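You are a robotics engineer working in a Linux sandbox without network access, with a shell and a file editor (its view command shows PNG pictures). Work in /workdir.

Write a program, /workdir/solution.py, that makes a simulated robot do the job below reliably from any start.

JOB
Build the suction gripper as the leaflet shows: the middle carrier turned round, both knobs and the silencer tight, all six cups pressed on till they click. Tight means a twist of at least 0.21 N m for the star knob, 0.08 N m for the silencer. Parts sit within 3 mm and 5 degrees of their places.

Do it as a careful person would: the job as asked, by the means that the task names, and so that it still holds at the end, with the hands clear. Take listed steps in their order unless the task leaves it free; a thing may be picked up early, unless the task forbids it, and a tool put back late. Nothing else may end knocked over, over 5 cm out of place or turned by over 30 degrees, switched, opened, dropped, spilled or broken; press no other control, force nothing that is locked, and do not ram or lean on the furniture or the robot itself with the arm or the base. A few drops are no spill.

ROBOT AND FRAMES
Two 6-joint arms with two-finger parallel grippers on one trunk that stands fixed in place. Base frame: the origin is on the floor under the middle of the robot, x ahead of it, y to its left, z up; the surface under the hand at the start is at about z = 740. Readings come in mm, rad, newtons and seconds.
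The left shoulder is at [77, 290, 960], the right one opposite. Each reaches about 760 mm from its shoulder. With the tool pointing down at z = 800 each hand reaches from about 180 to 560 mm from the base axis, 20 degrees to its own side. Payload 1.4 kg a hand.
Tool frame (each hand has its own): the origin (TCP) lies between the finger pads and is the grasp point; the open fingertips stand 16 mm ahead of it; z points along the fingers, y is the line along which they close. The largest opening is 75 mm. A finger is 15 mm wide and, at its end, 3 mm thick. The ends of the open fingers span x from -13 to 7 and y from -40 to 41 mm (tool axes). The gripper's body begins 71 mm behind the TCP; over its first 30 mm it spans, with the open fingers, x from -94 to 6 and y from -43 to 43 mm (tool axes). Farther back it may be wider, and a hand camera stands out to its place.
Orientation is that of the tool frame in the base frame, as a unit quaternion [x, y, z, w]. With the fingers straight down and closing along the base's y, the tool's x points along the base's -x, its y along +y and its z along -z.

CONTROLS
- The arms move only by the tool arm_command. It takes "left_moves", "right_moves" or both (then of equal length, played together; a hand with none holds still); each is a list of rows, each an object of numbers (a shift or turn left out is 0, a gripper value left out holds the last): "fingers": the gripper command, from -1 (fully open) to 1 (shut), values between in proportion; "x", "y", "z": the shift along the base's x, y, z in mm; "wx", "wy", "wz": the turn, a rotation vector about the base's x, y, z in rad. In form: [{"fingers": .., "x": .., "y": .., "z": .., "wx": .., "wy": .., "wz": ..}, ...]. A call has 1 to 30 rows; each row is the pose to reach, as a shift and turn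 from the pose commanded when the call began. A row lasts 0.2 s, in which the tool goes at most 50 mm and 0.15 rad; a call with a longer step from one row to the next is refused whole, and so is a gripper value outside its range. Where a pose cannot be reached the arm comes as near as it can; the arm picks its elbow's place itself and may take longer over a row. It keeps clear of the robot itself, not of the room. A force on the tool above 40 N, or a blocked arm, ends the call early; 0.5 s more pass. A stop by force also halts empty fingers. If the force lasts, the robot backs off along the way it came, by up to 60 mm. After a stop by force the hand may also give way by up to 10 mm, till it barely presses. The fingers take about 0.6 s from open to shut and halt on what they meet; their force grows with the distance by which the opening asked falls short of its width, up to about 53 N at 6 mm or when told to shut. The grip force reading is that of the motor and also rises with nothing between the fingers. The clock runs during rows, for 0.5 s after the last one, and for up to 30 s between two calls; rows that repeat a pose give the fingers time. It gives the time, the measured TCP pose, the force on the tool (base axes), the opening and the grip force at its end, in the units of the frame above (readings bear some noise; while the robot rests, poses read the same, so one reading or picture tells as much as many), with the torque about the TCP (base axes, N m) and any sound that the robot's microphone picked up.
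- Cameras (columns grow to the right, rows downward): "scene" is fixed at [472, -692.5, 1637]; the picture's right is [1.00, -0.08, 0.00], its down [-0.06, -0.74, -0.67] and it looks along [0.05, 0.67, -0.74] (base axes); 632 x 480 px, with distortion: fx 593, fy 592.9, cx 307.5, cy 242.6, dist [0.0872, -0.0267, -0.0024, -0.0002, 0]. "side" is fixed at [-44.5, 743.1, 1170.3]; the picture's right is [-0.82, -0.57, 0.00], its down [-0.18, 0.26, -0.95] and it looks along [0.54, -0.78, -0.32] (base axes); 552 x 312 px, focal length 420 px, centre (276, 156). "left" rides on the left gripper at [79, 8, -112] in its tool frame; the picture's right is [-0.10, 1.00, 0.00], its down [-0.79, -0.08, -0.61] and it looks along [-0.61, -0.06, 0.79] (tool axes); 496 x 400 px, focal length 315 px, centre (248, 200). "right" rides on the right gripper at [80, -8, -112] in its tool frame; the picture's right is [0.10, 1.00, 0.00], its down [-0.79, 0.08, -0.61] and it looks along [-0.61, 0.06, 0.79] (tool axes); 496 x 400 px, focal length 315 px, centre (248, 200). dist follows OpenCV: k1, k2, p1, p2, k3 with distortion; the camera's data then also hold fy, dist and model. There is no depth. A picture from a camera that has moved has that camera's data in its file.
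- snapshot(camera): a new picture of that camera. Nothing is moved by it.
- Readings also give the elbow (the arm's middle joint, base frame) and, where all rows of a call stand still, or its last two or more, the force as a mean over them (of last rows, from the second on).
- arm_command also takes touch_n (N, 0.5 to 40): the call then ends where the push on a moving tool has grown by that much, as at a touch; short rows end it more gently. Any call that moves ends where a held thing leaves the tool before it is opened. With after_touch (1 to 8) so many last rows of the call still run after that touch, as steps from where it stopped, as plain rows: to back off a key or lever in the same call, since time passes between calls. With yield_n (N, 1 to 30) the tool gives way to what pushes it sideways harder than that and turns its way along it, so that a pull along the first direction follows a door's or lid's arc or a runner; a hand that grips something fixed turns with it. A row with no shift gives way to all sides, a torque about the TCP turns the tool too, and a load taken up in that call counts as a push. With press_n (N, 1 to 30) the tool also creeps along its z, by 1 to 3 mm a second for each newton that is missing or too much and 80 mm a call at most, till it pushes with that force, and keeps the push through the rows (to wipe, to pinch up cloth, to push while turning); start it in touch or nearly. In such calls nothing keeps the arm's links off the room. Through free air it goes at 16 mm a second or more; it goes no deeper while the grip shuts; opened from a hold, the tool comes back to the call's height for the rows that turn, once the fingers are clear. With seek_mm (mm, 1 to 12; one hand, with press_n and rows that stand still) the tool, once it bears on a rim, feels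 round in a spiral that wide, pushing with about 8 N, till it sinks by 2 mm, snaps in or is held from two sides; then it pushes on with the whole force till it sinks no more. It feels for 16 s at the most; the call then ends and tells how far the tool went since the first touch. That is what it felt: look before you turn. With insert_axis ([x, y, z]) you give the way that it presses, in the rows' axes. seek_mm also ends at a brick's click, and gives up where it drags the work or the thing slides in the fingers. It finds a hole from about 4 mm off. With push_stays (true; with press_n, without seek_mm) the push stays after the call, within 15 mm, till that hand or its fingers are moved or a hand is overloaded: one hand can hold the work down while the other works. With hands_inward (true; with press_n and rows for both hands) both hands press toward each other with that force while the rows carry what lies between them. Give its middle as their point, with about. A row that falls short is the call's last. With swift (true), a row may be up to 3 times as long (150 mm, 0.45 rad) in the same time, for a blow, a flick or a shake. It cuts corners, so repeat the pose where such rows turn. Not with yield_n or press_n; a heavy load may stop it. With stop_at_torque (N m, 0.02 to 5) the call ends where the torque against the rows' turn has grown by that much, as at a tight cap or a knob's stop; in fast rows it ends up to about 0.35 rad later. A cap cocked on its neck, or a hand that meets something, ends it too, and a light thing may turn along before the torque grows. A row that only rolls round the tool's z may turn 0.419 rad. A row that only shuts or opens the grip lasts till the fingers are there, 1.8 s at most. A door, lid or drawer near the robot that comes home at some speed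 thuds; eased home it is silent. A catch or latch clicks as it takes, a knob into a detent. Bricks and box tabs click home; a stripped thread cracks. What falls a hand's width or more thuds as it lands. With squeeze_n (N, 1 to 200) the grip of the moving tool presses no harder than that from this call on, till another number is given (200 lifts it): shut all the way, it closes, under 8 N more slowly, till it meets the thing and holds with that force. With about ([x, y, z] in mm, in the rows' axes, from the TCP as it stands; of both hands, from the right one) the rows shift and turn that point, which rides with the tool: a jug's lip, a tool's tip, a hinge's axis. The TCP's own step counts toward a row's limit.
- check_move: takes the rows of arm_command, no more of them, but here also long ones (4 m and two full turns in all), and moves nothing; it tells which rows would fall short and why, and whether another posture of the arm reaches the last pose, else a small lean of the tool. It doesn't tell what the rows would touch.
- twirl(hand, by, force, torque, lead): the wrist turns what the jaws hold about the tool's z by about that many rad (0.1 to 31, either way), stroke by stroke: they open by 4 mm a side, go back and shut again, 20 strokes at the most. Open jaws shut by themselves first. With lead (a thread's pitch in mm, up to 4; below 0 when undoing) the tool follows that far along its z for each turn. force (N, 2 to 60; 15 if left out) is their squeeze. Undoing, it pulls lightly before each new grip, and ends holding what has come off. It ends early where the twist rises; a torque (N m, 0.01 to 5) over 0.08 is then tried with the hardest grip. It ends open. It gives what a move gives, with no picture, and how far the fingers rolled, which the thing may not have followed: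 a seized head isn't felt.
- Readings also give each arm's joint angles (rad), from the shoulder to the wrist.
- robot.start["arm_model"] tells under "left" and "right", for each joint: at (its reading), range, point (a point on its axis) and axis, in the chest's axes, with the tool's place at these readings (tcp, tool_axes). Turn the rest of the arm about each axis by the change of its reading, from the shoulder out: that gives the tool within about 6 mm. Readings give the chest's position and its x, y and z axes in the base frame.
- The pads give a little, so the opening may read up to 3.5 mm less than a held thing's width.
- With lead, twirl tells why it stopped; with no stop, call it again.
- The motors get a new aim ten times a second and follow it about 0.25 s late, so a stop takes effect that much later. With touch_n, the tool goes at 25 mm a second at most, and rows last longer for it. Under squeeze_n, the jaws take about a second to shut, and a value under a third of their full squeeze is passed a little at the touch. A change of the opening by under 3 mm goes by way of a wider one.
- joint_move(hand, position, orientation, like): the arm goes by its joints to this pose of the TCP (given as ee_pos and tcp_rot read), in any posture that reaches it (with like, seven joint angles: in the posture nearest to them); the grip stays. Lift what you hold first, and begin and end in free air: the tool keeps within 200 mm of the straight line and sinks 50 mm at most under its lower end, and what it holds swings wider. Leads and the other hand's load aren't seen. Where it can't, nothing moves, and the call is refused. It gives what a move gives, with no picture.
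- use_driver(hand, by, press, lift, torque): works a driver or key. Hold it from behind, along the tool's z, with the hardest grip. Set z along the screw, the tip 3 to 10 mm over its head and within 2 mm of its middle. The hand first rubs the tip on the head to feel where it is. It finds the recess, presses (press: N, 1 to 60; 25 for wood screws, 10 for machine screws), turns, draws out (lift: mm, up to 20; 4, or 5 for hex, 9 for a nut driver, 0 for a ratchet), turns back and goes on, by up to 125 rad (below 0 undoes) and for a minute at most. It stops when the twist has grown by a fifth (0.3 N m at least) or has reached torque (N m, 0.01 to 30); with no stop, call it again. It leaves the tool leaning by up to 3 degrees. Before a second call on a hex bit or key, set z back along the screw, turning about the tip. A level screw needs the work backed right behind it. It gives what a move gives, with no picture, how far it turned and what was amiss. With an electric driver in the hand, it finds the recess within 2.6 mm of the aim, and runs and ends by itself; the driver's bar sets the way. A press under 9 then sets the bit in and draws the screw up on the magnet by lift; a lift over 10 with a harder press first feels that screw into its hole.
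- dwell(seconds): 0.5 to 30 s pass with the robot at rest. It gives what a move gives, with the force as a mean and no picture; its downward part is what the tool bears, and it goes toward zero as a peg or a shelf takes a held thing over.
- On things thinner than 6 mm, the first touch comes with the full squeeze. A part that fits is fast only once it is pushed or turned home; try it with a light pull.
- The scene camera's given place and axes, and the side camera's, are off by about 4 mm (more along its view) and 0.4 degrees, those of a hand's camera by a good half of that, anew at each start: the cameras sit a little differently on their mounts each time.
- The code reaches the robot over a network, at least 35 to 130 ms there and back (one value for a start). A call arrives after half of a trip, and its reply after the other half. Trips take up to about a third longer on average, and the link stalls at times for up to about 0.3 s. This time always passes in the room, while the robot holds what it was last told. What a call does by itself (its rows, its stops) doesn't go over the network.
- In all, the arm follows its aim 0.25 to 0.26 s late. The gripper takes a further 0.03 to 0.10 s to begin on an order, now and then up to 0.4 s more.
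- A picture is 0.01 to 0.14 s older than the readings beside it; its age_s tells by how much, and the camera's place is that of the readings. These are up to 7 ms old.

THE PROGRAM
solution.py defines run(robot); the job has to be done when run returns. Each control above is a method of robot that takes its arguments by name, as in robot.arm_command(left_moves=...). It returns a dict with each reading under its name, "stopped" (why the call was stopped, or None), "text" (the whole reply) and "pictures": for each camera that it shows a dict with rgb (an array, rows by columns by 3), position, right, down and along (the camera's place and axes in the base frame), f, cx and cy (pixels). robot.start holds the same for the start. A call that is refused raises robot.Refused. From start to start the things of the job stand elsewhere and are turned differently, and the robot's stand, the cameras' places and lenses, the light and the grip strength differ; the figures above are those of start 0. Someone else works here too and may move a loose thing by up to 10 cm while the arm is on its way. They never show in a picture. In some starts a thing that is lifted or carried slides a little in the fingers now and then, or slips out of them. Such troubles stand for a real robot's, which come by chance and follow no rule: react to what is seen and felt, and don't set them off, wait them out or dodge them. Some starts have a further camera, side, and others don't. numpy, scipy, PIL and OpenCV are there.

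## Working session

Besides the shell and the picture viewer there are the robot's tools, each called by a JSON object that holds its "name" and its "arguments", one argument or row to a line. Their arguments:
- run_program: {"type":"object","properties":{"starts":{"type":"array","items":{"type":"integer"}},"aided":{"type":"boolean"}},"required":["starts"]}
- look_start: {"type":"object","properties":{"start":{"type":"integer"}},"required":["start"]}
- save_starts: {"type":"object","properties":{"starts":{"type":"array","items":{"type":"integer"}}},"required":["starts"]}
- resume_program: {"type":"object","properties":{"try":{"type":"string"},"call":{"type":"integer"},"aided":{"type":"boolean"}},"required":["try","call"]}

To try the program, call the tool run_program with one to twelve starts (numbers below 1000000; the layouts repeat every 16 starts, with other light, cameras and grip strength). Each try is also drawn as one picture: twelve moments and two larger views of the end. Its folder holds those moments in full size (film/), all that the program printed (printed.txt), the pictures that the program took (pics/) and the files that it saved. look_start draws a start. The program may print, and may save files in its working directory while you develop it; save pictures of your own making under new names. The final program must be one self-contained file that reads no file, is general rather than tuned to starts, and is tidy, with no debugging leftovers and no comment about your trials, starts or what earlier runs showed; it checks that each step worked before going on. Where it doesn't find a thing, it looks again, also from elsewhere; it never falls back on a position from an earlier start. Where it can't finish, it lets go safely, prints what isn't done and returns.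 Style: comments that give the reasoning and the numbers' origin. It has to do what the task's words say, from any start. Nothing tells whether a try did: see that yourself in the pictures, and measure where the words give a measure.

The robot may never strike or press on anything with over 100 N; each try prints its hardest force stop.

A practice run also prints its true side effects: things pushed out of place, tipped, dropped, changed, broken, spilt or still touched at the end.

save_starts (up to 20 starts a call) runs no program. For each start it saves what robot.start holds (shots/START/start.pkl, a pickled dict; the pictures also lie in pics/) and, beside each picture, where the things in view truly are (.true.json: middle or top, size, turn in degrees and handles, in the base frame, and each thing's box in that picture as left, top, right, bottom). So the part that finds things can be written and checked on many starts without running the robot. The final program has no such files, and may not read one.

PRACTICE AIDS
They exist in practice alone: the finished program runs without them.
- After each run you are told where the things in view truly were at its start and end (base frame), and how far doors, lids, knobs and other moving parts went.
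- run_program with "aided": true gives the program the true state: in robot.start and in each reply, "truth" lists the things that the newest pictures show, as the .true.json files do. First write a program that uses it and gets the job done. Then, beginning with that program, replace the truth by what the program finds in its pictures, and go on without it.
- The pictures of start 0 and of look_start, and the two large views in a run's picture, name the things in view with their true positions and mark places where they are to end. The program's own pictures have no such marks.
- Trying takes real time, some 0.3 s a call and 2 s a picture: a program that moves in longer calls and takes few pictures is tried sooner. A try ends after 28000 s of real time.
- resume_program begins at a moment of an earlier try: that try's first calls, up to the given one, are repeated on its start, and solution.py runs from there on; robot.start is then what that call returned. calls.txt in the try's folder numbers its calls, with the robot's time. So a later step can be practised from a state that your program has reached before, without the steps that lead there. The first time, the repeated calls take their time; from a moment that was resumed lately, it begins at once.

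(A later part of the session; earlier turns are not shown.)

```bash
cd /workdir && cat src/m4_arm.py src/m5_bench.py
```

```text
# ---------------------------------------------------------------- arms

class Setback(Exception):
    """A step has not worked out. Whoever catches this looks again and has another go."""


class Linkage:
    """An arm's kinematics in closed form: swing, shoulder, elbow, wrist pitch, wrist tilt, roll.

    The angles count from an upright, straight arm; lengths and limits come from the robot's own model.
    """

    def __init__(self, start, side):
        model, used = start['arm_model'][side], [0, 1, 3, 4, 5, 6]      # the model's third joint is a dummy
        point = np.array(model['point'])[used] + start['chest position']
        axis = np.array(model['axis'])[used]
        tool = from_axes(model['tool_axes'], np.add(model['tcp'], start['chest position']))
        wrist = point[4] + axis[4] * ((point[5] - point[4]) @ axis[4])
        self.foot = np.r_[point[0, :2], point[1, 2]]
        self.out = norm(point[1] - self.foot)
        self.upper, self.fore, self.drop = norm(np.diff(np.vstack([point[1:4], wrist]), axis=0))
        self.wrist = apply(inv(tool), wrist)
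        self.home = self.ik(tool)
        sense = np.sign((self.jacobian(self.home)[3:].T * axis).sum(1))
        leeway = (np.array(model['range']) - np.array(model['at'])[:, None])[used]
        self.limits = np.sort(self.home[:, None] + sense[:, None] * leeway, axis=1).T

    def fk(self, q):
        pitch = np.cumsum(q[1:4])
        length = np.array([self.upper, self.fore, -self.drop])
        R = rot(2, q[0]) @ rot(1, pitch[2]) @ rot(0, q[4]) @ rot(2, q[5]) @ DOWN
        wrist = self.foot + rot(2, q[0]) @ [self.out + length @ np.sin(pitch), 0, length @ np.cos(pitch)]
        return frame(R, wrist - R @ self.wrist)

    def ik(self, T):
        """Joint angles with the elbow up; out of reach, the elbow comes out as 0."""
        x, y, z = apply(T, self.wrist) - self.foot
        swing = np.arctan2(y, x)
        R = rot(2, -swing) @ T[:3, :3] @ DOWN
        pitch, tilt, roll = np.arctan2(R[0, 2], R[2, 2]), -np.arcsin(R[1, 2]), np.arctan2(R[1, 0], R[1, 1])
        r, h = np.hypot(x, y) - self.out + self.drop * np.sin(pitch), z + self.drop * np.cos(pitch)
        c = (r * r + h * h - self.upper ** 2 - self.fore ** 2) / (2 * self.upper * self.fore)
        elbow = np.arccos(min(max(c, -1), 1))
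        shoulder = np.arctan2(r, h) - np.arctan2(self.fore * np.sin(elbow), self.upper + self.fore * np.cos(elbow))
        return np.array([swing, shoulder, elbow, pitch - shoulder - elbow, tilt, roll])

    def jacobian(self, q):
        T = self.fk(q)
        return np.array([gap(self.fk(q + d), T) for d in np.eye(6) * 1e-5]).T * 1e5


class Arm:
    """One arm with its camera. Poses are true ones, as far as the calibration knows; q is what the motors read."""
    # Measured on the robot: how far each joint trails its aim when it moves, and how hard it pulls (N mm per rad).
    FRICTION = np.array([3.5, 18, 11, 11, 8, 7]) * 1e-3
    STIFFNESS = np.array([80, 80, 80, 10, 10, 10]) * 1e3
    SLACK = np.array([.5, 1.5, .8, 1., 1.5, 3]) * 1e-3      # a joint is left alone for less: about 0.3 mm sideways

    def __init__(self, robot, side):
        self.robot, self.side, self.links = robot, side, Linkage(robot.start, side)
        self.error = np.zeros(9)        # what the six joints' readings lack, and a shift of the whole arm
        self.sightings, self.mount = [], MOUNT[side]
        self.load = None        # the thing in the fingers
        self.gripped = self.hold = None     # its pose in the tool frame: as it was gripped, and as it was last seen
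        self.parked = self.clicked = False
        self.read(robot.start)
        self.aim = self.q       # where the motors are aimed, less the sag

    def read(self, reply):
        self.reply, self.opening = reply, reply[self.side + '_gripper_width']
        R = Rotation.from_quat(reply[self.side + '_tcp_rot']).as_matrix()
        self.q = self.links.ik(frame(R, reply[self.side + '_ee_pos']))
        self.clicked |= any(sound in reply.get('text', '') for sound in ('snap', 'click'))

    def pose(self, q=None, error=None):
        error = self.error if error is None else error
        return moved(self.links.fk((self.q if q is None else q) + error[:6]), error[6:])

    def joints(self, T):
        return self.links.ik(moved(T, -self.error[6:])) - self.error[:6]

    def outward(self, point):
        """The heading from the shoulder to a point."""
        return np.arctan2(*(point - self.links.foot - self.error[6:])[1::-1])

    def strain(self, T):
        """0 for an easy pose, growing as the elbow straightens or a joint nears its stop; infinite out of reach."""
        q = self.joints(T)
        elbow = min(q[2], q[2] + self.error[2])
        room = min((q - self.links.limits[0]).min(), (self.links.limits[1] - q).min()) - abs(self.error[5])
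        if elbow < .4 or room < .04:        # a straighter arm takes seconds to come to rest
            return np.inf
        return 10 * max(0, .7 - elbow) + 10 * max(0, .2 - room)

    # -------- seeing

    def look(self):
        picture = self.robot.snapshot(camera=self.side)['pictures'][self.side]
        return View(picture, self.pose() @ self.mount, [(gripper(round(self.opening))[0], self.pose())])

    def find_mount(self):
        """Where the camera really sits, from the outline of the open fingers."""
        view = self.look()
        view.pose, view.cover = MOUNT[self.side], []
        fingers = Shape(wires=[(FINGER_RIM + [0, self.opening / 2, 0]) * [1, s, 1] for s in (-1, 1)])
        guesses = [frame(p=view.pose[:3, 2] * d) for d in (-5, -2.5, 0, 2.5, 5)]
        fit = view.search(fingers, guesses, 7., trust(3, .15), slack=1, prior=np.eye(4))
        note('mount', view, [(fingers, fit)], gap=gap(fit.pose, np.eye(4)))  #dev
        if fit.share > .4:
            self.mount = inv(fit.pose) @ MOUNT[self.side]

    def learn(self, fit, true_pose):
        """Refits the arm's errors to all sightings of the base so far."""
        spread = np.linalg.inv(fit.information + trust(50, 20)) + np.linalg.inv(trust(.7, .25))     # the gears have play
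        self.sightings.append((self.q, inv(self.pose()) @ fit.pose, np.linalg.cholesky(np.linalg.inv(spread)).T))
        # The joints' zeros are off by up to some degrees, but so that the hand is about right at the home pose.
        at_home = self.links.jacobian(self.links.home * [0, 1, 1, 1, 1, 1])[:3]

        def misses(error):
            seen = [weight @ gap(self.pose(q, error) @ seen, true_pose) for q, seen, weight in self.sightings]
            return np.concatenate(seen + [error[:6] / [.01, .02, .02, .07, .04, .04], (error[6:] + at_home @ error[:6]) / 12])

        for _ in range(4):
            miss = misses(self.error)
            J = np.array([misses(self.error + d) - miss for d in np.eye(9) * 1e-5]).T * 1e5
            self.error = self.error - np.linalg.lstsq(J, miss, rcond=None)[0]
        note('learn', side=self.side, error=self.error * np.r_[[1e3] * 6, 1, 1, 1], miss=(misses(self.error) ** 2).sum())  #dev

    # -------- moving

    def play(self, aims, opening=None, **options):
        """Sends the joint aims, one row each, and more rows where a step would be too long for one."""
        rows = [self.aim]
        for aim in aims:
            step = gap(self.links.fk(aim), self.links.fk(rows[-1]))
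            n = int(max(norm(step[:3]) / 45, norm(step[3:]) / .14)) + 1
            rows += list(np.linspace(rows[-1], aim, n + 1)[1:])
        self.parked = False
        for first in range(1, len(rows), 30):
            start = self.links.fk(self.aim)
            moves = [dict(zip(('x', 'y', 'z', 'wx', 'wy', 'wz'), gap(self.links.fk(q), start).tolist()))
                     for q in rows[first:first + 30]]
            if opening is not None:
                moves[0]['fingers'] = float(np.clip(1 - opening / 37.5, -1, 1))
            self.read(self.robot.arm_command(**{self.side + '_moves': moves}, **options))
            self.aim = self.q if self.reply['stopped'] else rows[first:first + 30][-1]
            note('play', side=self.side, aim=self.aim, q=self.q, quiet=True)  #dev
            if self.reply['stopped']:
                raise Setback('the %s arm was stopped: %s' % (self.side, self.reply['stopped']))

    def leading(self, path):
        """Aims for the path's joint angles, each joint aimed ahead by as much as it trails; and where they end."""
        at, aims = self.q, []
        aim = np.clip(self.aim, at - self.FRICTION, at + self.FRICTION)
        for q in path:
            moves = abs(q - at) > self.SLACK
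            aim = np.where(moves, q + self.FRICTION * np.sign(q - at), aim)
            at = np.where(moves, q, at)
            aims.append(aim)
        return aims, at

    def follow(self, path, rest=1, free=True, **options):
        """Goes through the joint angles of the path. In free air, what it ends short by mends the reckoning."""
        aims, end = self.leading(path)
        self.play(aims + aims[-1:] * (rest + 3 * (end[2] < .55)), **options)
        note('follow', side=self.side, at=end, q=self.q, free=free, n=len(path), path=np.array(path), quiet=True)  #dev
        if free:
            short = end - self.q
            self.aim = self.aim - short + np.clip(short, -.012, .012) / 2       # small misses are half chance

    def line(self, T, step, start=None):
        """Joint angles along the straight way to T, up to `step` mm apart and closer toward the ends."""
        start = self.pose() if start is None else start
        way = gap(T, start)
        return [self.joints(nudge(start, s * way)) for s in eased(max(norm(way[:3]), 300 * norm(way[3:])) / step)]

    def go(self, T, step=10., **options):
        self.follow(self.line(T, step), **options)

    def settle(self, T, tolerance):
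        """Goes to T again, twice at most, while the hand rests farther off than the tolerance."""
        for _ in range(2):
            if norm(gap(self.pose(), T)[:3]) > tolerance:
                self.go(T)

    def arc_to(self, T, point):
        """The turns of the shoulder and the three wrist joints that bring a point of the tool to its place at T."""
        J, here = self.links.jacobian(self.q + self.error[:6]), self.pose()
        J[:3] += np.cross(J[3:].T, here[:3, :3] @ point).T
        step = np.zeros(6)
        step[[1, 3, 4, 5]] = np.linalg.solve(J[np.ix_([0, 1, 2, 5], [1, 3, 4, 5])],
                                             np.r_[apply(T, point) - apply(here, point), gap(T, here)[5]])
        return step

    def trim(self, T, point, roll):
        """Lines the tool up so that the shoulder alone will take it to T.

        With all joints at work the hand lands 1 to 2 mm off, since they jerk each other out of their friction.
        The light wrist joints alone place it to about 0.4 mm.
        """
        way = np.zeros(6)
        for _ in range(8):
            step = self.arc_to(T, point)
            note('trim', step=step * 1e3, lag=(self.aim - self.q) * 1e3, quiet=True)  #dev
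            moves = abs(step) > [1, 1, 1, .0018, .0022, .005 if roll else 1]
            if not moves.any():
                break
            again = self.aim + step + .1 * self.FRICTION * way
            afresh = self.q + step + .7 * self.FRICTION * np.sign(step)
            aim = np.where(moves, np.where(np.sign(step) == way, again, afresh), self.aim)
            way = np.where(moves, np.sign(step), way)
            self.play([(self.aim + aim) / 2, aim])

    def dip(self, T, point, beyond):
        """Lowers the tool by the shoulder alone to T and so many mm beyond."""
        lever = norm(self.pose()[:2, 3] - self.links.foot[:2])
        turn = self.arc_to(T, point)[1] + beyond / lever
        still = self.q + np.clip(self.aim - self.q, -self.FRICTION / 3, self.FRICTION / 3)      # or they would be jerked along
        aims = [np.r_[still[0], self.q[1] + self.FRICTION[1] + s * turn, still[2:]] for s in eased(turn * lever / 2.5)]
        self.play([np.r_[still[0], self.aim[1], still[2:]]] + aims + aims[-1:])

    def giving(self, q, point):
        """How far each joint gives way per newton with which a point of the tool bears down."""
        J = self.links.jacobian(q + self.error[:6])
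        return -(J[2] + np.cross(J[3:].T, self.pose(q)[:3, :3] @ point)[:, 2]) / self.STIFFNESS

    def bear(self, T, point, force):
        """Bears straight down toward T. A plain aim below T would bend the soft wrist and push sideways too."""
        q = self.joints(T)
        give = force * self.giving(q, point)
        aim = q + give + self.FRICTION * np.clip((q + give - self.q) / self.FRICTION, -1, 1)
        rows = 4 + int(norm(gap(self.links.fk(aim), self.links.fk(self.aim))[:3]) / 6)
        self.play(list(np.linspace(self.aim, aim, rows + 1)[1:]) + [aim])

    def twist(self, T, axis, start, end, push=0.):
        """Turns the tool, as T turned about the vertical through a point, and gives the clockwise twist in N m."""
        path = [self.joints(turned(T, axis, a)) for a in np.linspace(start, end, int(abs(end - start) / .11) + 2)[1:]]
        foot = apply(inv(T), axis)
        aims = [aim + push * self.giving(q, foot) for aim, q in zip(self.leading(path)[0], path)]
        self.play(aims + aims[-1:])
        return self.reply[self.side + '_ft_torque'][2]

    def relax(self):
        """Takes all pressure off the hand."""
        self.play([(self.aim + self.q) / 2, self.q])

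    def open(self, opening):
        self.play([self.aim], opening)

    def grip(self, kind, force=200):
        """Shuts the fingers; 200 N means as hard as they can. The pads give, so the reading falls short of the width."""
        self.play([self.aim], 0, squeeze_n=force)
        note('grip', width=self.opening, force=self.reply[self.side + '_finger_force'], quiet=force < 200)  #dev
        if not self.holds(kind):
            raise Setback('the fingers have missed the %s' % kind.name)

    def holds(self, kind):
        return kind.width - 7 < self.opening < kind.width + 3


def eased(steps):
    """Shares of a way, from just after 0 to 1, that start and end at half the mean speed."""
    s = np.linspace(0, 1, int(1.3 * steps) + 2)[1:]
    return .5 * s + .25 * (1 - np.cos(np.pi * s))


# ---------------------------------------------------------------- the bench, and ways to take a thing from it

PADS = np.array([0, 0, 8.])     # the middle of the finger pads in the tool frame
HOVER, CLOSE = 70., 22.         # how far back from a grasp the hand stops to look


def backed(T, distance):
    return moved(T, -distance * T[:3, 2])


class Grasp:
    """The tool's pose in a part's frame: while the fingers close, and once the part has settled against the pads."""

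    def __init__(self, kind, heading, lean, side=0., along=0.):
        self.heading, self.lean, self.side, self.along = heading, lean, side, along
        # Only a bar that is held 25 mm short of its middle shows its near hole to the camera.
        point = rot(2, heading) @ [along - 25 * (kind.upright is BARS), 0, kind.grip]
        # A round part has no front, and the pads turn a star till each meets two lobes: it is held as at heading 0.
        self.closing, self.holding = (frame(R, point - R @ PADS)
                                      for R in (hand(heading, lean, side), hand(0 if kind.round else heading, lean)))
        # A lean near 20 degrees sets the wedge-shaped fingers upright and keeps the camera high.
        self.cost = ((lean / DEG - 20) / 20) ** 2 + (side / DEG / 7) ** 2 + abs(along) / 8


@functools.cache
def grasps(kind):
    headings = np.arange(0, 360, 180 if not kind.round else 10 if kind.period else 20) * DEG
    leans = np.arange(-30, 50, 5) * DEG
    sides = np.array([0, -10, 10, -20, 20] if kind.round else [0, -7, 7, -14, 14, -21, 21, -28, 28]) * DEG
    alongs = [0, -20, 25, -45, 50, 75, 95] if kind.upright is BARS else [0, -12, 12] if kind is CARRIERS else [0]
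    return sorted((Grasp(kind, *way) for way in itertools.product(headings, leans, sides, alongs)), key=lambda g: g.cost)


class Bench:
    """What stands where, and how much room that leaves the hand."""

    def __init__(self):
        self.base, self.leaflet, self.assembly, self.things = None, None, BASE, []
        self.upset = set()      # the kinds of which a part may have fallen over

    def loose(self, kind=None):
        return [t for t in self.things if t.state == 'loose' and kind in (None, t.kind.upright)]

    def lacks(self, kind):
        return sum(t.kind.upright is kind for t in self.things) < kind.count

    def join(self, slot):
        shape = FITTED_BAR if slot.kind is BARS else slot.kind.shape
        self.assembly, slot.thing.state = joined((self.assembly, np.eye(4)), (shape, slot.pose)), 'joined'

    def solids(self, but=None, states=('loose', 'mounted')):
        return [(self.assembly, self.base)] + [(t.shape, t.pose) for t in self.things if t.state in states and t is not but]

    def points(self, but=None):
        solids = self.solids(but) + [(BOARD_PIECE, t.pose) for t in self.loose() if t.pose[2, 3] > TABLE + 6]
        return np.vstack([apply(T, shape.skin()[0]) for shape, T in solids])

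    def hidden(self, thing, pose, camera):
        """The share of a thing at this pose that other things hide from a camera."""
        X = apply(pose, thing.shape.skin()[0][::7])
        return np.any([shape.hides(apply(inv(T), camera[:3, 3]), apply(inv(T), X), 2.) for shape, T in self.solids(thing)], 0).mean()

    def room(self, T, opening, points, most, load=None, hold=None):
        """The least distance, up to `most`, from hand and load to the points, the leaflet and, fingers apart, the mat."""
        hull = gripper(round(opening))[1]
        most = min(most, apply(T, hull.corners[hull.corners[:, 2] < -20])[:, 2].min() - TABLE)
        for shape, U in [(hull, T)] + ([(load.shape, T @ hold)] if load else []):
            most = shape.distance(apply(inv(U), points), most)
            if self.leaflet is not None:
                most = LEAFLET.distance(apply(inv(self.leaflet) @ U, shape.corners), most)
        return most

    def crowding(self, T, kind, points, upright=False):
        """The cost of a grasp pose's nearness to other things, on the way in too; infinite under 2 mm."""
        way_in = [moved(T, UP * d) if upright else backed(T, d) for d in (0, 15, 35, HOVER)]
        room = 12.
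        for U in way_in:
            room = self.room(U, kind.opening, points, room)
            if room < 2:
                return np.inf
        return (12 - room) ** 2 / 12

    def way(self, arm, T):
        """Joint angles that take the arm to T: up, over and down, no higher than is needed for 20 mm of room."""
        points, here = self.points(), arm.pose()
        for level in (0, 860, 890, 920, 950, 980):
            rise, fall = (self.raised(arm, U, level) for U in (here, T))
            a, b = arm.joints(rise), arm.joints(fall)
            over = [a + s * (b - a) for s in eased(max(abs(b - a) / [.08, .08, .1, .13, .13, .14]))]
            poses = [arm.pose(q) for q in np.linspace(a, b, 3 * len(over))]
            low = min(U[2, 3] for U in poses) < TABLE + 60
            if not low and all(self.room(U, arm.opening, points, 20, arm.load, arm.hold) >= 20 for U in poses):
                break
        return ((arm.line(rise, 30) if rise is not here else []) + over
                + (arm.line(T, 25, fall) if fall is not T else []))

    @staticmethod
    def raised(arm, T, level):
        """T lifted to the level, and drawn in toward the shoulder as far as the arm's reach demands."""
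        if level < T[2, 3] + 5:
            return T
        inward = -rot(2, arm.outward(T[:3, 3]))[:, 0]
        lifted = (moved(T, UP * (level - T[2, 3]) + inward * d) for d in range(0, 200, 10))
        return next((U for U in lifted if arm.strain(U) < np.inf), T)
```

```bash
cd /workdir && cat src/m6_plan.py
```

```text
# ---------------------------------------------------------------- places in the assembly, and plans to fill them

class Slot:
    """A part's place in the base's frame.

    rise:   how far above it the part first meets its pin, stud or stem
    thread: how far above it the part comes to rest before it is turned
    twist:  what counts as tight, in N m
    """

    def __init__(self, name, kind, pose, rise, thread=0., twist=0.):
        self.name, self.kind, self.pose, self.rise, self.thread, self.twist = name, kind, pose, rise, thread, twist
        self.thing = None


def leaflet_slots():
    """The leaflet's steps in their order. The tall stems point to the ejector, but for the middle carrier's."""
    rows = [('right', -SLOT, 1), ('middle', 0, -1), ('left', SLOT, 1)]
    on_bar = CARRIER_TOP + BAR_TOP
    return (
        [Slot(name + ' carrier', CARRIERS, flat(0, y, 0, 0 if way > 0 else np.pi), PIN_TOP) for name, y, way in rows]
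        + [Slot('clamp bar', BARS, flat(0, 0, CARRIER_TOP, np.pi / 2), STUD_TOP - CARRIER_TOP)]
        + [Slot(name + ' knob', KNOBS, flat(0, y, on_bar), STUD_TOP - on_bar, 7.2, .21)
           for name, y in (('right', -STUD), ('left', STUD))]
        + [Slot('silencer', SILENCERS, flat(NIPPLE, 0, 0), NIPPLE_TOP, 3.8, .08)]
        + [Slot(name + ' large cup', LARGE_CUPS, flat(-way * STEM, y, 26), 7.) for name, y, way in rows[::-1]]
        + [Slot(name + ' small cup', SMALL_CUPS, flat(way * STEM, y, 44), 7.) for name, y, way in rows[::-1]])


def cheapest(offers, surcharge):
    """The best (cost, choice) of the offers. The surcharge is slow to work out, so it is asked only while it can matter."""
    best = np.inf, None
    for cost, choice in sorted(offers, key=lambda offer: offer[0]):
        if cost >= best[0]:
            break
        cost += surcharge(*choice)
        if cost < best[0]:
            best = cost, choice
    return best


class Planner:
    """Chooses arm, grasp and, where no one grasp serves both ends, a free spot on the mat to change the grip."""
    DETOUR = 4.5    # what putting a thing down and taking it again counts, in the units of the grasps' costs
    SPOTS = list(itertools.product(range(330, 500, 40), range(-360, 401, 40)))

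    def __init__(self, bench, arms):
        self.bench, self.arms = bench, arms
        self.tried = []     # arm and tool pose of each grasp that has come to nothing for the slot at hand

    @staticmethod
    def reaching(arm, T):
        """The cost of taking or leaving a part with the tool at T, as far as the arm's reach goes."""
        cost = arm.strain(T)
        return cost if cost == np.inf else cost + (arm.strain(backed(T, HOVER)) + arm.strain(moved(T, UP * 25))) / 2

    def peering(self, arm, thing, pose, T):
        """The cost of how much of a thing is hidden at the two looks on the way in to T."""
        return sum(weight * self.bench.hidden(thing, pose, backed(T, distance) @ arm.mount)
                   for distance, weight in ((HOVER, 6), (CLOSE, 20)))

    def sweep(self, arm, T, axis, kind, points):
        """How far the hand can turn about a screw's axis from T, clockwise (below 0) and back."""
        ends = []
        for step in (-5 * DEG, 5 * DEG):
            angle = 0.
            while abs(angle) < 89 * DEG:
                U = turned(T, axis, angle + step)
                if arm.strain(U) > 2 or self.bench.room(U, kind.opening, points, 6) < 6:
                    break
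                angle += step
            ends.append(angle)
        return ends

    def ending(self, slot, arm, hold, points):
        """The cost of fitting a part that is held so, and the part's best pose in the base's frame."""
        base, kind = self.bench.base, slot.kind
        axis = apply(base, slot.pose[:3, 3])
        if kind is BARS and (inv(hold) @ np.r_[PADS, 1])[0] * np.cos(heading_of(inv(hold))) > -12:
            return np.inf, None     # neither hole would show
        points = points[points[:, 2] > axis[2] + 1.5]       # the fingers stay above what the part sits on
        if kind.round:
            straight = arm.outward(axis) - heading_of(base @ slot.pose @ inv(hold))
            # Seen from the side, with a lean beyond 25 degrees, a knob's distance is misjudged by up to 2 mm.
            flat_view = (kind is KNOBS) * (max(0, np.arccos(-hold[2, 2]) / DEG - 25) / 7) ** 2
            turns = [(straight + a * DEG, abs(a) / 20 + flat_view) for a in (0, -20, 20, -40, 40)]
        else:
            turns = [(a, 0) for a in np.arange(0, 6, kind.period)]
        offers = []
        for turn, cost in turns:
            goal = slot.pose @ flat(0, 0, 0, turn)
            T = base @ goal @ inv(hold)
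            offers.append((cost + arm.strain(T) + arm.strain(moved(T, UP * (slot.rise + 12))), (goal, T)))
        cost, choice = cheapest(offers, lambda goal, T: self.bench.crowding(T, kind, points, upright=True))
        if choice and slot.twist:
            first_turn = -self.sweep(arm, choice[1], axis, kind, points)[0]
            cost += max(0, 30 - first_turn / DEG) / 8
        return cost, choice and choice[0]

    def around(self, slot):
        """The points that can be in the way of fingers at a mounted part."""
        points = self.bench.points(slot.thing)
        return points[points[:, 2] > PLATE + slot.pose[2, 3] + 1.5]

    def screwing(self, slot):
        """(arm, grasp, least heading, greatest heading) for the longest strokes on a part that is on its thread."""
        kind, axis = slot.kind, slot.thing.pose[:3, 3]
        points, offers = self.around(slot), []
        for arm, lean in itertools.product(self.arms, range(10, 50, 5)):
            grasp, outward = Grasp(kind, 0, lean * DEG), arm.outward(axis)
            T = flat(*apply(self.bench.base, slot.pose[:3, 3]), outward) @ grasp.holding
            if self.reaching(arm, T) + self.bench.crowding(T, kind, points) < np.inf:
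                lo, hi = self.sweep(arm, T, axis, kind, points)
                stroke = (hi - lo + .01) // kind.period * kind.period if kind.period else hi - lo
                if stroke > 15 * DEG:
                    offers.append((20 / stroke + grasp.cost, (arm, grasp, outward + lo, outward + hi)))
        if not offers:
            raise Setback('neither hand can turn the %s' % slot.name)
        return min(offers, key=lambda offer: offer[0])[1]

    def righting(self, kind, arm, hold, points):
        """The cost of setting a fallen part, held so, on its feet; and the pose in which to let it go."""
        lowest = np.vstack([kind.shape.corners, apply(inv(hold), gripper(round(kind.opening))[1].corners)])
        for short, sense in itertools.product(range(0, kind.leeway + 1, 5), (1, -1) if kind.period < 6 else (1,)):
            U = grounded(frame(rot(kind.axis, sense * (kind.turn + short) * DEG)), lowest)
            held = U @ inv(hold)
            if (apply(U, kind.shape.corners)[:, 2].min() < 3
                    and self.bench.room(moved(held, UP * TABLE), kind.opening, points[:0], 6) >= 6):
                cost, spot = self.refuge(arm, kind, held, points)
                return cost + short / 5, None if spot is None else spot @ U
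        return np.inf, None

    def plan(self, things, purpose):
        """(arm, thing, grasp, spot) or None. A spot is where the thing has to be put down first.

        purpose(arm, hold, points) gives the cost of what is to be done with the thing, and its pose then.
        """
        kind, endings = things[0].kind, {}
        points = {thing: self.bench.points(thing) for thing in things + [None]}

        def ending(arm, grasp):
            if (grasp.side or grasp.along) and kind not in (CARRIERS, BARS):    # it may hang askew on its round sides
                return np.inf
            key = (arm, grasp.lean) if kind.round else (arm, grasp.lean, grasp.heading, grasp.along)
            if key not in endings:
                endings[key] = purpose(arm, inv(grasp.holding), points[None])[0]
            return endings[key]

        def crowding(arm, thing, grasp):
            T = thing.pose @ grasp.closing
            cost = self.bench.crowding(T, kind, points[thing])
            cost += sum(2 * np.exp(-(norm(gap(T, U)[3:]) / .4) ** 2) for other, U in self.tried if other is arm)
            return cost if cost == np.inf else cost + self.peering(arm, thing, thing.pose, T)

        offers = [(grasp.cost + self.reaching(arm, thing.pose @ grasp.closing), (arm, thing, grasp))
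                  for arm, thing, grasp in itertools.product(self.arms, things, grasps(kind))]
        offers = [offer for offer in offers if offer[0] < np.inf]
        direct = cheapest([(cost + ending(way[0], way[2]), way) for cost, way in offers], crowding)
        takings = [cheapest([offer for offer in offers if offer[1][0] is arm], crowding) for arm in self.arms]
        finals = sorted(((g.cost + ending(arm, g), (arm, g)) for g in grasps(kind) for arm in self.arms
                         if not (g.side or g.along or kind.round and g.heading)), key=lambda offer: offer[0])[:6]
        note('plan', direct=direct[0], take=[t[0] for t in takings], final=finals[0][0])  #dev
        relay = None
        if direct[0] > min(cost for cost, _ in takings) + finals[0][0] + self.DETOUR:
            relay = self.relay(kind, [taking for taking in takings if taking[1]], finals, points)
        return relay or (direct[1] and direct[1] + (None,))

    def spots(self, arm, kind, held, near):
        """(cost, spot) for all ways to leave a part with the tool at `held` in its frame, best close to a point."""
        for x, y in self.SPOTS:
            outward = arm.outward(np.array([x, y, 0])) - heading_of(held)
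            for turn in np.arange(-180, 180, 45 if kind.round else 15) * DEG:
                spot = flat(x, y, TABLE, outward + turn)
                cost = self.reaching(arm, spot @ held) + abs(turn) * kind.round + norm(near[:2] - (x, y)) / 200
                if cost < np.inf:
                    yield cost, spot

    def relay(self, kind, takings, finals, points):
        """The first leg of the cheapest way over a free spot, from which a final grasp can take the thing."""
        def crowding(arm, thing, grasp, spot, other, retake):
            cost = self.squeezing_in(kind, spot, [spot @ grasp.holding, retake], points[thing])
            return cost if cost == np.inf else cost + self.peering(other, thing, spot, retake)

        offers = []
        for first, (arm, thing, grasp) in takings:
            for (cost, spot), (more, (other, final)) in itertools.product(
                    self.spots(arm, kind, grasp.holding, thing.pose[:3, 3]), finals):
                retake = (flat(*spot[:3, 3], other.outward(spot[:3, 3])) if kind.round else spot) @ final.holding
                offers.append((first + cost + more + self.reaching(other, retake), (arm, thing, grasp, spot, other, retake)))
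        choice = cheapest(offers, crowding)[1]
        return choice and choice[:4]

    def squeezing_in(self, kind, spot, tools, points):
        """The cost of a spot's nearness to other things, and of that of the tool poses that go with it."""
        return (20 * (30 - kind.shape.distance(apply(inv(spot), points), 30))
                + sum(self.bench.crowding(T, kind, points) for T in tools))

    def refuge(self, arm, kind, held, points):
        """The cost of leaving a part nearby with the tool at `held` in the spot's frame, and the best spot."""
        offers = [(cost, (spot,)) for cost, spot in self.spots(arm, kind, held, arm.pose()[:3, 3])]
        cost, choice = cheapest(offers, lambda spot: self.squeezing_in(kind, spot, [spot @ held], points))
        return cost, choice and choice[0]
```

```bash
cd /workdir && cat src/m7_work.py
```

```text
# ---------------------------------------------------------------- looking round, taking and leaving

class Workplace:
    """The two arms at the bench. Only one of them works at a time."""

    def __init__(self, robot):
        self.robot, self.bench = robot, Bench()
        self.arms = [Arm(robot, side) for side in ('left', 'right')]
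        self.planner, self.visits = Planner(self.bench, self.arms), []

    # -------- getting about

    def park(self, arm):
        """Takes the arm to its own side, clear of the other arm's work and of the scene camera's view."""
        if not arm.parked:
            T = flat(250, 450 if arm.side == 'left' else -450, 980) @ frame(DOWN)
            if self.bench.base is not None:
                arm.follow(self.bench.way(arm, T))
            else:
                self.swing(arm, T)
            arm.parked = True

    def swing(self, arm, T):
        """A move high above the bench, before anything is known of it."""
        turn = Rotation.from_matrix(T[:3, :3]).as_quat()
        arm.read(self.robot.joint_move(hand=arm.side, position=T[:3, 3].tolist(), orientation=turn.tolist()))
        arm.aim, arm.parked = arm.links.ik(T), False

    def travel(self, arm, T, opening=None):
        for other in self.arms:
            if other is not arm:
                self.park(other)
        arm.follow(self.bench.way(arm, T), rest=2, opening=opening)

    # -------- seeing

    def scene(self):
        for arm in self.arms:
            self.park(arm)
        return View(self.robot.snapshot(camera='scene')['pictures']['scene'])

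    def overviews(self):
        """(picture of the bench, how far its heights may be off): the scene camera's, then the hand cameras'."""
        yield self.scene(), .01
        for arm in self.arms:
            self.swing(arm, frame(hand(0, 25 * DEG), (380, 60 if arm.side == 'left' else -60, 980)))
            yield arm.look(), 15.
            self.park(arm)

    def find_base(self):
        """The base is bolted on within both arms' reach, about square to the robot; all else is measured from it."""
        for view, z_error in self.overviews():
            information = trust((80, 80, z_error), (z_error / 4, z_error / 4, 10))
            fit = view.search(BASE, [flat(500, 0, PLATE, yaw * DEG) for yaw in range(-12, 13, 4)], 130., information)
            judged(view, BASE, fit, ())
            note('base', view, [(BASE, fit)], at=fit.pose[:3, 3])  #dev
            if fit.score > .2:      # a right fit has 0.3 or more, a wrong one under 0.1
                self.bench.base = flat(*fit.pose[:2, 3], PLATE, yaw_of(fit.pose))
                break
        else:
            raise Setback('the base was not found')
        view = view if z_error < 1 else self.scene()
        guesses = [flat(730, y, TABLE, yaw * DEG) for y in (-20, 140) for yaw in range(-24, 25, 3)]
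        fit = view.search(LEAFLET, guesses, 130., trust((80, 80, .01), (.01, 2, 10)))
        note('leaflet', view, [(LEAFLET, fit)], at=fit.pose[:3, 3], yaw=yaw_of(fit.pose) / DEG)  #dev
        self.bench.leaflet = fit.pose if fit.share > .5 else None
        self.survey(view, .01)

    def calibrate(self, arm):
        """Looks at the base from several postures, the first from high up, as the readings may be 30 mm off."""
        arm.find_mount()
        middle = self.bench.base[:3, 3]
        for k, (back, lean, roll, distance) in enumerate([(30, 25, 0, 140), (0, 30, 70, 110), (0, 30, -70, 110),
                                                          (0, 45, 0, 110), (70, 12, 0, 110)]):
            heading = arm.outward(middle)
            T = backed(frame(hand(heading, lean * DEG) @ rot(2, roll * DEG), middle - back * rot(2, heading)[:, 0]), distance)
            if arm.strain(T) == np.inf:
                note('calibrate skipped', k=k)  #dev
                continue
            self.travel(arm, T)
            view, first = arm.look(), not arm.sightings
            guesses = [nudge(self.bench.base, np.r_[0, 0, dz, 0, 0, a * DEG])
                       for dz in ((-20, 0, 20) if first else (0,)) for a in ((-4, 0, 4) if k < 3 else (0,))]
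            fit = view.search(BASE, guesses, 70. if first else 25., trust(20, 4), slack=5 if first else 3, prior=self.bench.base)
            note('calibrate', view, [(BASE, fit)], gap=gap(fit.pose, self.bench.base))  #dev
            if fit.share > .5:
                arm.learn(fit, self.bench.base)
        if len(arm.sightings) < 3:
            raise Setback('the %s camera does not make out the base' % arm.side)

    def survey(self, view, z_error):
        """Notes where the picture shows loose parts. A part in a new place stands in for one that it does not show."""
        for kind in KINDS:
            unseen, strangers = self.bench.loose(kind), []
            if not unseen and not self.bench.lacks(kind):
                continue
            found = detect(view, kind, self.bench.solids(states=('mounted',)), z_error, kind in self.bench.upset)
            note('survey ' + kind.name, view, [(t.shape, as_fit(t)) for t in found], ways=' '.join(way_name(t.kind) for t in found))  #dev
            for seen in found:
                same = [t for t in unseen if not t.apart(seen)]
                if same:
                    same[0].kind, same[0].pose = seen.kind, seen.pose
                    unseen.remove(same[0])
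                else:
                    strangers.append(seen)
            for seen in strangers:
                if self.bench.lacks(kind):
                    self.bench.things.append(seen)
                elif unseen:
                    thing = min(unseen, key=lambda t: norm(t.middle() - seen.middle()))
                    thing.kind, thing.pose = seen.kind, seen.pose
                    unseen.remove(thing)

    def hunt(self, kind):
        """Looks with the hand cameras, on both sides of the base, till no part of this kind is unaccounted for."""
        arms = self.arms if kind in (BARS, CARRIERS) else self.arms[::-1]
        for arm, (x, y) in itertools.product(arms, [(440, 190), (540, 190), (440, 330), (370, 20)]):
            if self.bench.lacks(kind):
                at = np.array([x, y if arm.side == 'left' else -y, TABLE])
                self.travel(arm, backed(frame(hand(arm.outward(at), 15 * DEG), at), 190), 75)
                self.survey(arm.look(), 1.5)

    def visit(self, thing):
        """Takes a hand to where its camera has a good view of a thing: to another place each time."""
        at, points, offers = thing.middle(), self.bench.points(), []
        for arm, turn, lean in itertools.product(self.arms, (0, -35, 35), (30, 15, 45)):
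            T, place = backed(frame(hand(arm.outward(at) + turn * DEG, lean * DEG), at), 80), (thing, arm, turn, lean)
            cost = arm.strain(T) + abs(turn) / 35 + abs(lean - 30) / 15 + norm(at - arm.links.foot) / 200
            cost += 20 * self.bench.hidden(thing, thing.pose, T @ arm.mount) + 3 * self.visits.count(place)
            offers.append((cost, (T, place)))
        choice = cheapest(offers, lambda T, _: 0 if self.bench.room(T, 75, points, 12) >= 12 else np.inf)[1]
        if not choice:
            raise Setback('neither hand gets a view of the %s' % thing.kind.name)
        T, place = choice
        self.visits.append(place)
        self.travel(place[1], T, 75)
        return place[1]

    def lose(self, thing):
        self.bench.things.remove(thing)
        raise Setback('the %s is not where it was' % thing.kind.name)

    def inspect(self, thing):
        """Looks from close by at how a thing lies."""
        view = self.visit(thing).look()
        found = detect(view, thing.kind.upright, self.bench.solids(states=('mounted',)), 5., True)
        note('inspect', view, [(t.shape, as_fit(t)) for t in found], ways=' '.join(way_name(t.kind) for t in found))  #dev
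        seen = min(found, key=lambda t: norm(t.middle() - thing.middle()), default=None)
        if not seen or norm(seen.middle() - thing.middle()) > 35:
            self.lose(thing)
        thing.kind, thing.pose = seen.kind, seen.pose

    def sight(self, arm, thing, either_way):
        """Looks at a loose thing from close by and mends its pose. From afar a carrier's two ends look much alike."""
        view, kind, others = arm.look(), thing.kind, self.bench.solids(thing)
        turns = [0] if not kind.period else [-20, 0, 20] if kind.round else [-8, -4, 0, 4, 8]

        def search(flip, depths, reach, information):
            guesses = [flat(*thing.pose[:3, 3] + d * view.pose[:3, 2], yaw_of(thing.pose) + (a + flip) * DEG)
                       for a in turns for d in depths]
            return judged(view, kind.shape, view.search(kind.shape, guesses, reach, information, others, slack=2), others)

        flips = (0, 180) if either_way else (0,)
        fits = [search(flip, [0], 12., trust((8, 8, 2), (.4, .4, 15))) for flip in flips]
        if max(f.score for f in fits) < .5:     # far from the base, the arm's calibration may be off by 15 mm
            fits += [search(flip, [-12, 0, 12], 22., trust((15, 15, 6), (1, 1, 15))) for flip in flips]
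        fit = max(fits, key=lambda f: f.score)
        note('sight', view, [(kind.shape, f) for f in sorted(fits, key=lambda f: -f.score)], gap=gap(fit.pose, thing.pose))  #dev
        if fit.score < .3:
            self.lose(thing)
        thing.pose = fit.pose

    def in_hand(self, arm, view, slant=0.):
        """Mends the pose of the load in the fingers. It can only have slid along the pads and turned between them,
        or, if they came at a slant, have stayed as it stood.

        One picture tells a small part's tilt badly, so the tilt at the grip stands unless another fits clearly better.
        """
        kind, tool = arm.load.kind, arm.pose()
        if not arm.holds(kind):
            raise Setback('the %s has slipped out of the fingers' % kind.name)
        T, across = tool @ arm.hold, tool[:3, 1]
        ahead = np.cross(across, T[:3, 2]) / norm(np.cross(across, T[:3, 2]))
        axes = np.c_[ahead, across, np.cross(ahead, across)]
        pads = frame(axes, apply(tool, PADS))
        spins, spin = ([-20, 0, 20], 20) if kind is KNOBS else ([0], 1)

        def search(turns, reach, information, prior):
            guesses = [pads @ frame(R) @ inv(pads) @ T @ flat(0, 0, 0, a * DEG) for R in turns for a in spins]
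            return judged(view, kind.shape, view.search(kind.shape, guesses, reach, information, slack=1, prior=prior), ())

        firm = search([np.eye(3)], 4., trust((2, .4, 2), (.7, .7, spin), axes), tool @ arm.gripped)
        turns = [rot(1, a * DEG) for a in (0, -6, 6, -14, 14)] + [rot(0, -a) for a in (slant / 2, slant) if a]
        slid = search(turns, 10., trust((5, .4, 5), (1 + abs(slant) / DEG, 8, spin), axes), T)
        fit = slid if slid.merit > 1.1 * firm.merit else firm
        note('in hand', view, [(kind.shape, fit), (kind.shape, firm if fit is slid else slid)], slid=fit is slid, gap=gap(fit.pose, T))  #dev
        if fit.score < .2:
            raise Setback('the %s is not made out in the fingers' % kind.name)
        arm.hold = inv(tool) @ fit.pose
        if fit is slid:
            arm.gripped = arm.hold

    def sight_base(self, arm, view):
        """The base's pose as this arm sees it now: what the calibration leaves over is in it."""
        shape, base, others = self.bench.assembly, self.bench.base, self.bench.solids(states=('mounted',))[1:]
        if arm.load:
            others.append((arm.load.shape, arm.pose() @ arm.hold))
        # The plate's rim has several edges side by side, so a fine search and a wide one may end on different ones.
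        guesses = [moved(base, d * view.pose[:3, 2]) for d in (-5, 0, 5)]
        fit = max(view.search(shape, [base], 6., trust(3, .5), others, slack=1),
                  view.search(shape, guesses, 15., trust(5, .7), others, prior=base), key=lambda f: f.merit)
        note('base', view, [(shape, fit)], gap=gap(fit.pose, base))  #dev
        if fit.share < .35:
            raise Setback('the base is not seen well')
        return fit.pose

    # -------- taking and leaving

    def pick(self, arm, thing, grasp):
        """Takes the thing, unless a closer look shows that this grasp will not do."""
        kind, T = thing.kind, thing.pose @ grasp.closing
        self.travel(arm, backed(T, HOVER), kind.opening)
        either_way = kind is CARRIERS
        for distance in (CLOSE, 0):
            before, planned = thing.pose, T
            if either_way and not distance or self.bench.hidden(thing, before, arm.pose() @ arm.mount) < .4:
                self.sight(arm, thing, either_way)
                either_way = False
            T = moved(T, thing.pose[:3, 3] - before[:3, 3]) if kind.round else thing.pose @ grasp.closing
            if (norm(gap(T, planned)[3:]) > 20 * DEG
                    or arm.strain(T) + self.bench.crowding(T, kind, self.bench.points(thing)) == np.inf):
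                return False
            arm.go(backed(T, distance))
        arm.settle(T, 2.5)
        # The pads centre and square the part; only the hand's miss in their own plane stays in the hold.
        miss = inv(T) @ arm.pose()
        note('taking', miss=gap(arm.pose(), T))  #dev
        arm.grip(kind)
        arm.load, thing.state = thing, 'held'
        arm.hold = arm.gripped = inv(grasp.holding @ frame(rot(1, np.arcsin(miss[0, 2])), miss[:3, 3] * [1, 0, 1]))
        arm.go(moved(arm.pose(), UP * 25), step=6.)
        self.in_hand(arm, arm.look(), grasp.side)
        return True

    def let_go(self, arm, kind):
        """Opens the fingers and draws them back. With any pressure left, the hand would dip as it opens."""
        arm.relax()
        arm.open(kind.opening)
        arm.load = None
        arm.go(backed(arm.pose(), 45), step=8.)

    def put_down(self, arm, spot, righted=False):
        """Brings the load to a pose on the mat and lets it go."""
        thing, kind = arm.load, arm.load.kind
        if kind.round and not righted:
            spot = spot @ flat(0, 0, 0, -heading_of(inv(arm.hold)))
        self.travel(arm, moved(spot @ inv(arm.hold), UP * 25))
        self.in_hand(arm, arm.look())
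        arm.go(moved(spot @ inv(arm.hold), -UP * 4), step=5., free=False)
        note('down', miss=gap(arm.pose() @ arm.hold, spot))  #dev
        left = arm.pose() @ arm.hold
        if righted:
            thing.kind, left = kind.upright, left @ kind.inner
        thing.pose, thing.state = flat(*left[:2, 3], TABLE, yaw_of(left)), 'loose'
        self.let_go(arm, kind)

    def take(self, things, purpose):
        """Gets one of the things into a hand, in a grip that serves the purpose."""
        name = things[0].kind.name
        for _ in range(6):
            plan = self.planner.plan(things, purpose)
            if not plan:
                raise Setback('no %s is within reach' % name)
            arm, thing, grasp, spot = plan
            note('plan', side=arm.side, at=thing.pose[:2, 3], lean=grasp.lean / DEG, tilt=np.arcsin(grasp.closing[2, 1]) / DEG, along=grasp.along, spot=spot is not None and spot[:2, 3])  #dev
            self.planner.tried.append((arm, thing.pose @ grasp.closing))
            if self.pick(arm, thing, grasp):
                if spot is None:
                    return arm
                self.put_down(arm, spot)
                self.planner.tried.pop()
        raise Setback('the %s cannot be brought into a good grip' % name)

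    def set_up(self, thing):
        """Looks at how a thing lies, and turns it till it stands on its feet."""
        for _ in range(4):
            self.inspect(thing)
            kind = thing.kind
            if kind is kind.upright:
                return
            righting = functools.partial(self.planner.righting, kind)
            arm = self.take([thing], righting)
            spot = righting(arm, arm.hold, self.bench.points())[1]
            if spot is None:
                raise Setback('the fallen %s is held badly' % kind.name)
            self.put_down(arm, spot, righted=True)
        raise Setback('the %s does not get back on its feet' % thing.kind.name)

    def round_up(self, kind):
        """The loose parts of a kind, after any that has been lost is found again and stands."""
        bench = self.bench
        if kind in bench.upset or not bench.loose(kind):
            self.hunt(kind)
        if not bench.loose(kind):
            bench.upset.add(kind)
            raise Setback('no %s is to be seen' % kind.name)
        if kind in bench.upset:
            for thing in bench.loose(kind):
                self.set_up(thing)
            if not bench.lacks(kind):
                bench.upset.remove(kind)
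        return bench.loose(kind)
```

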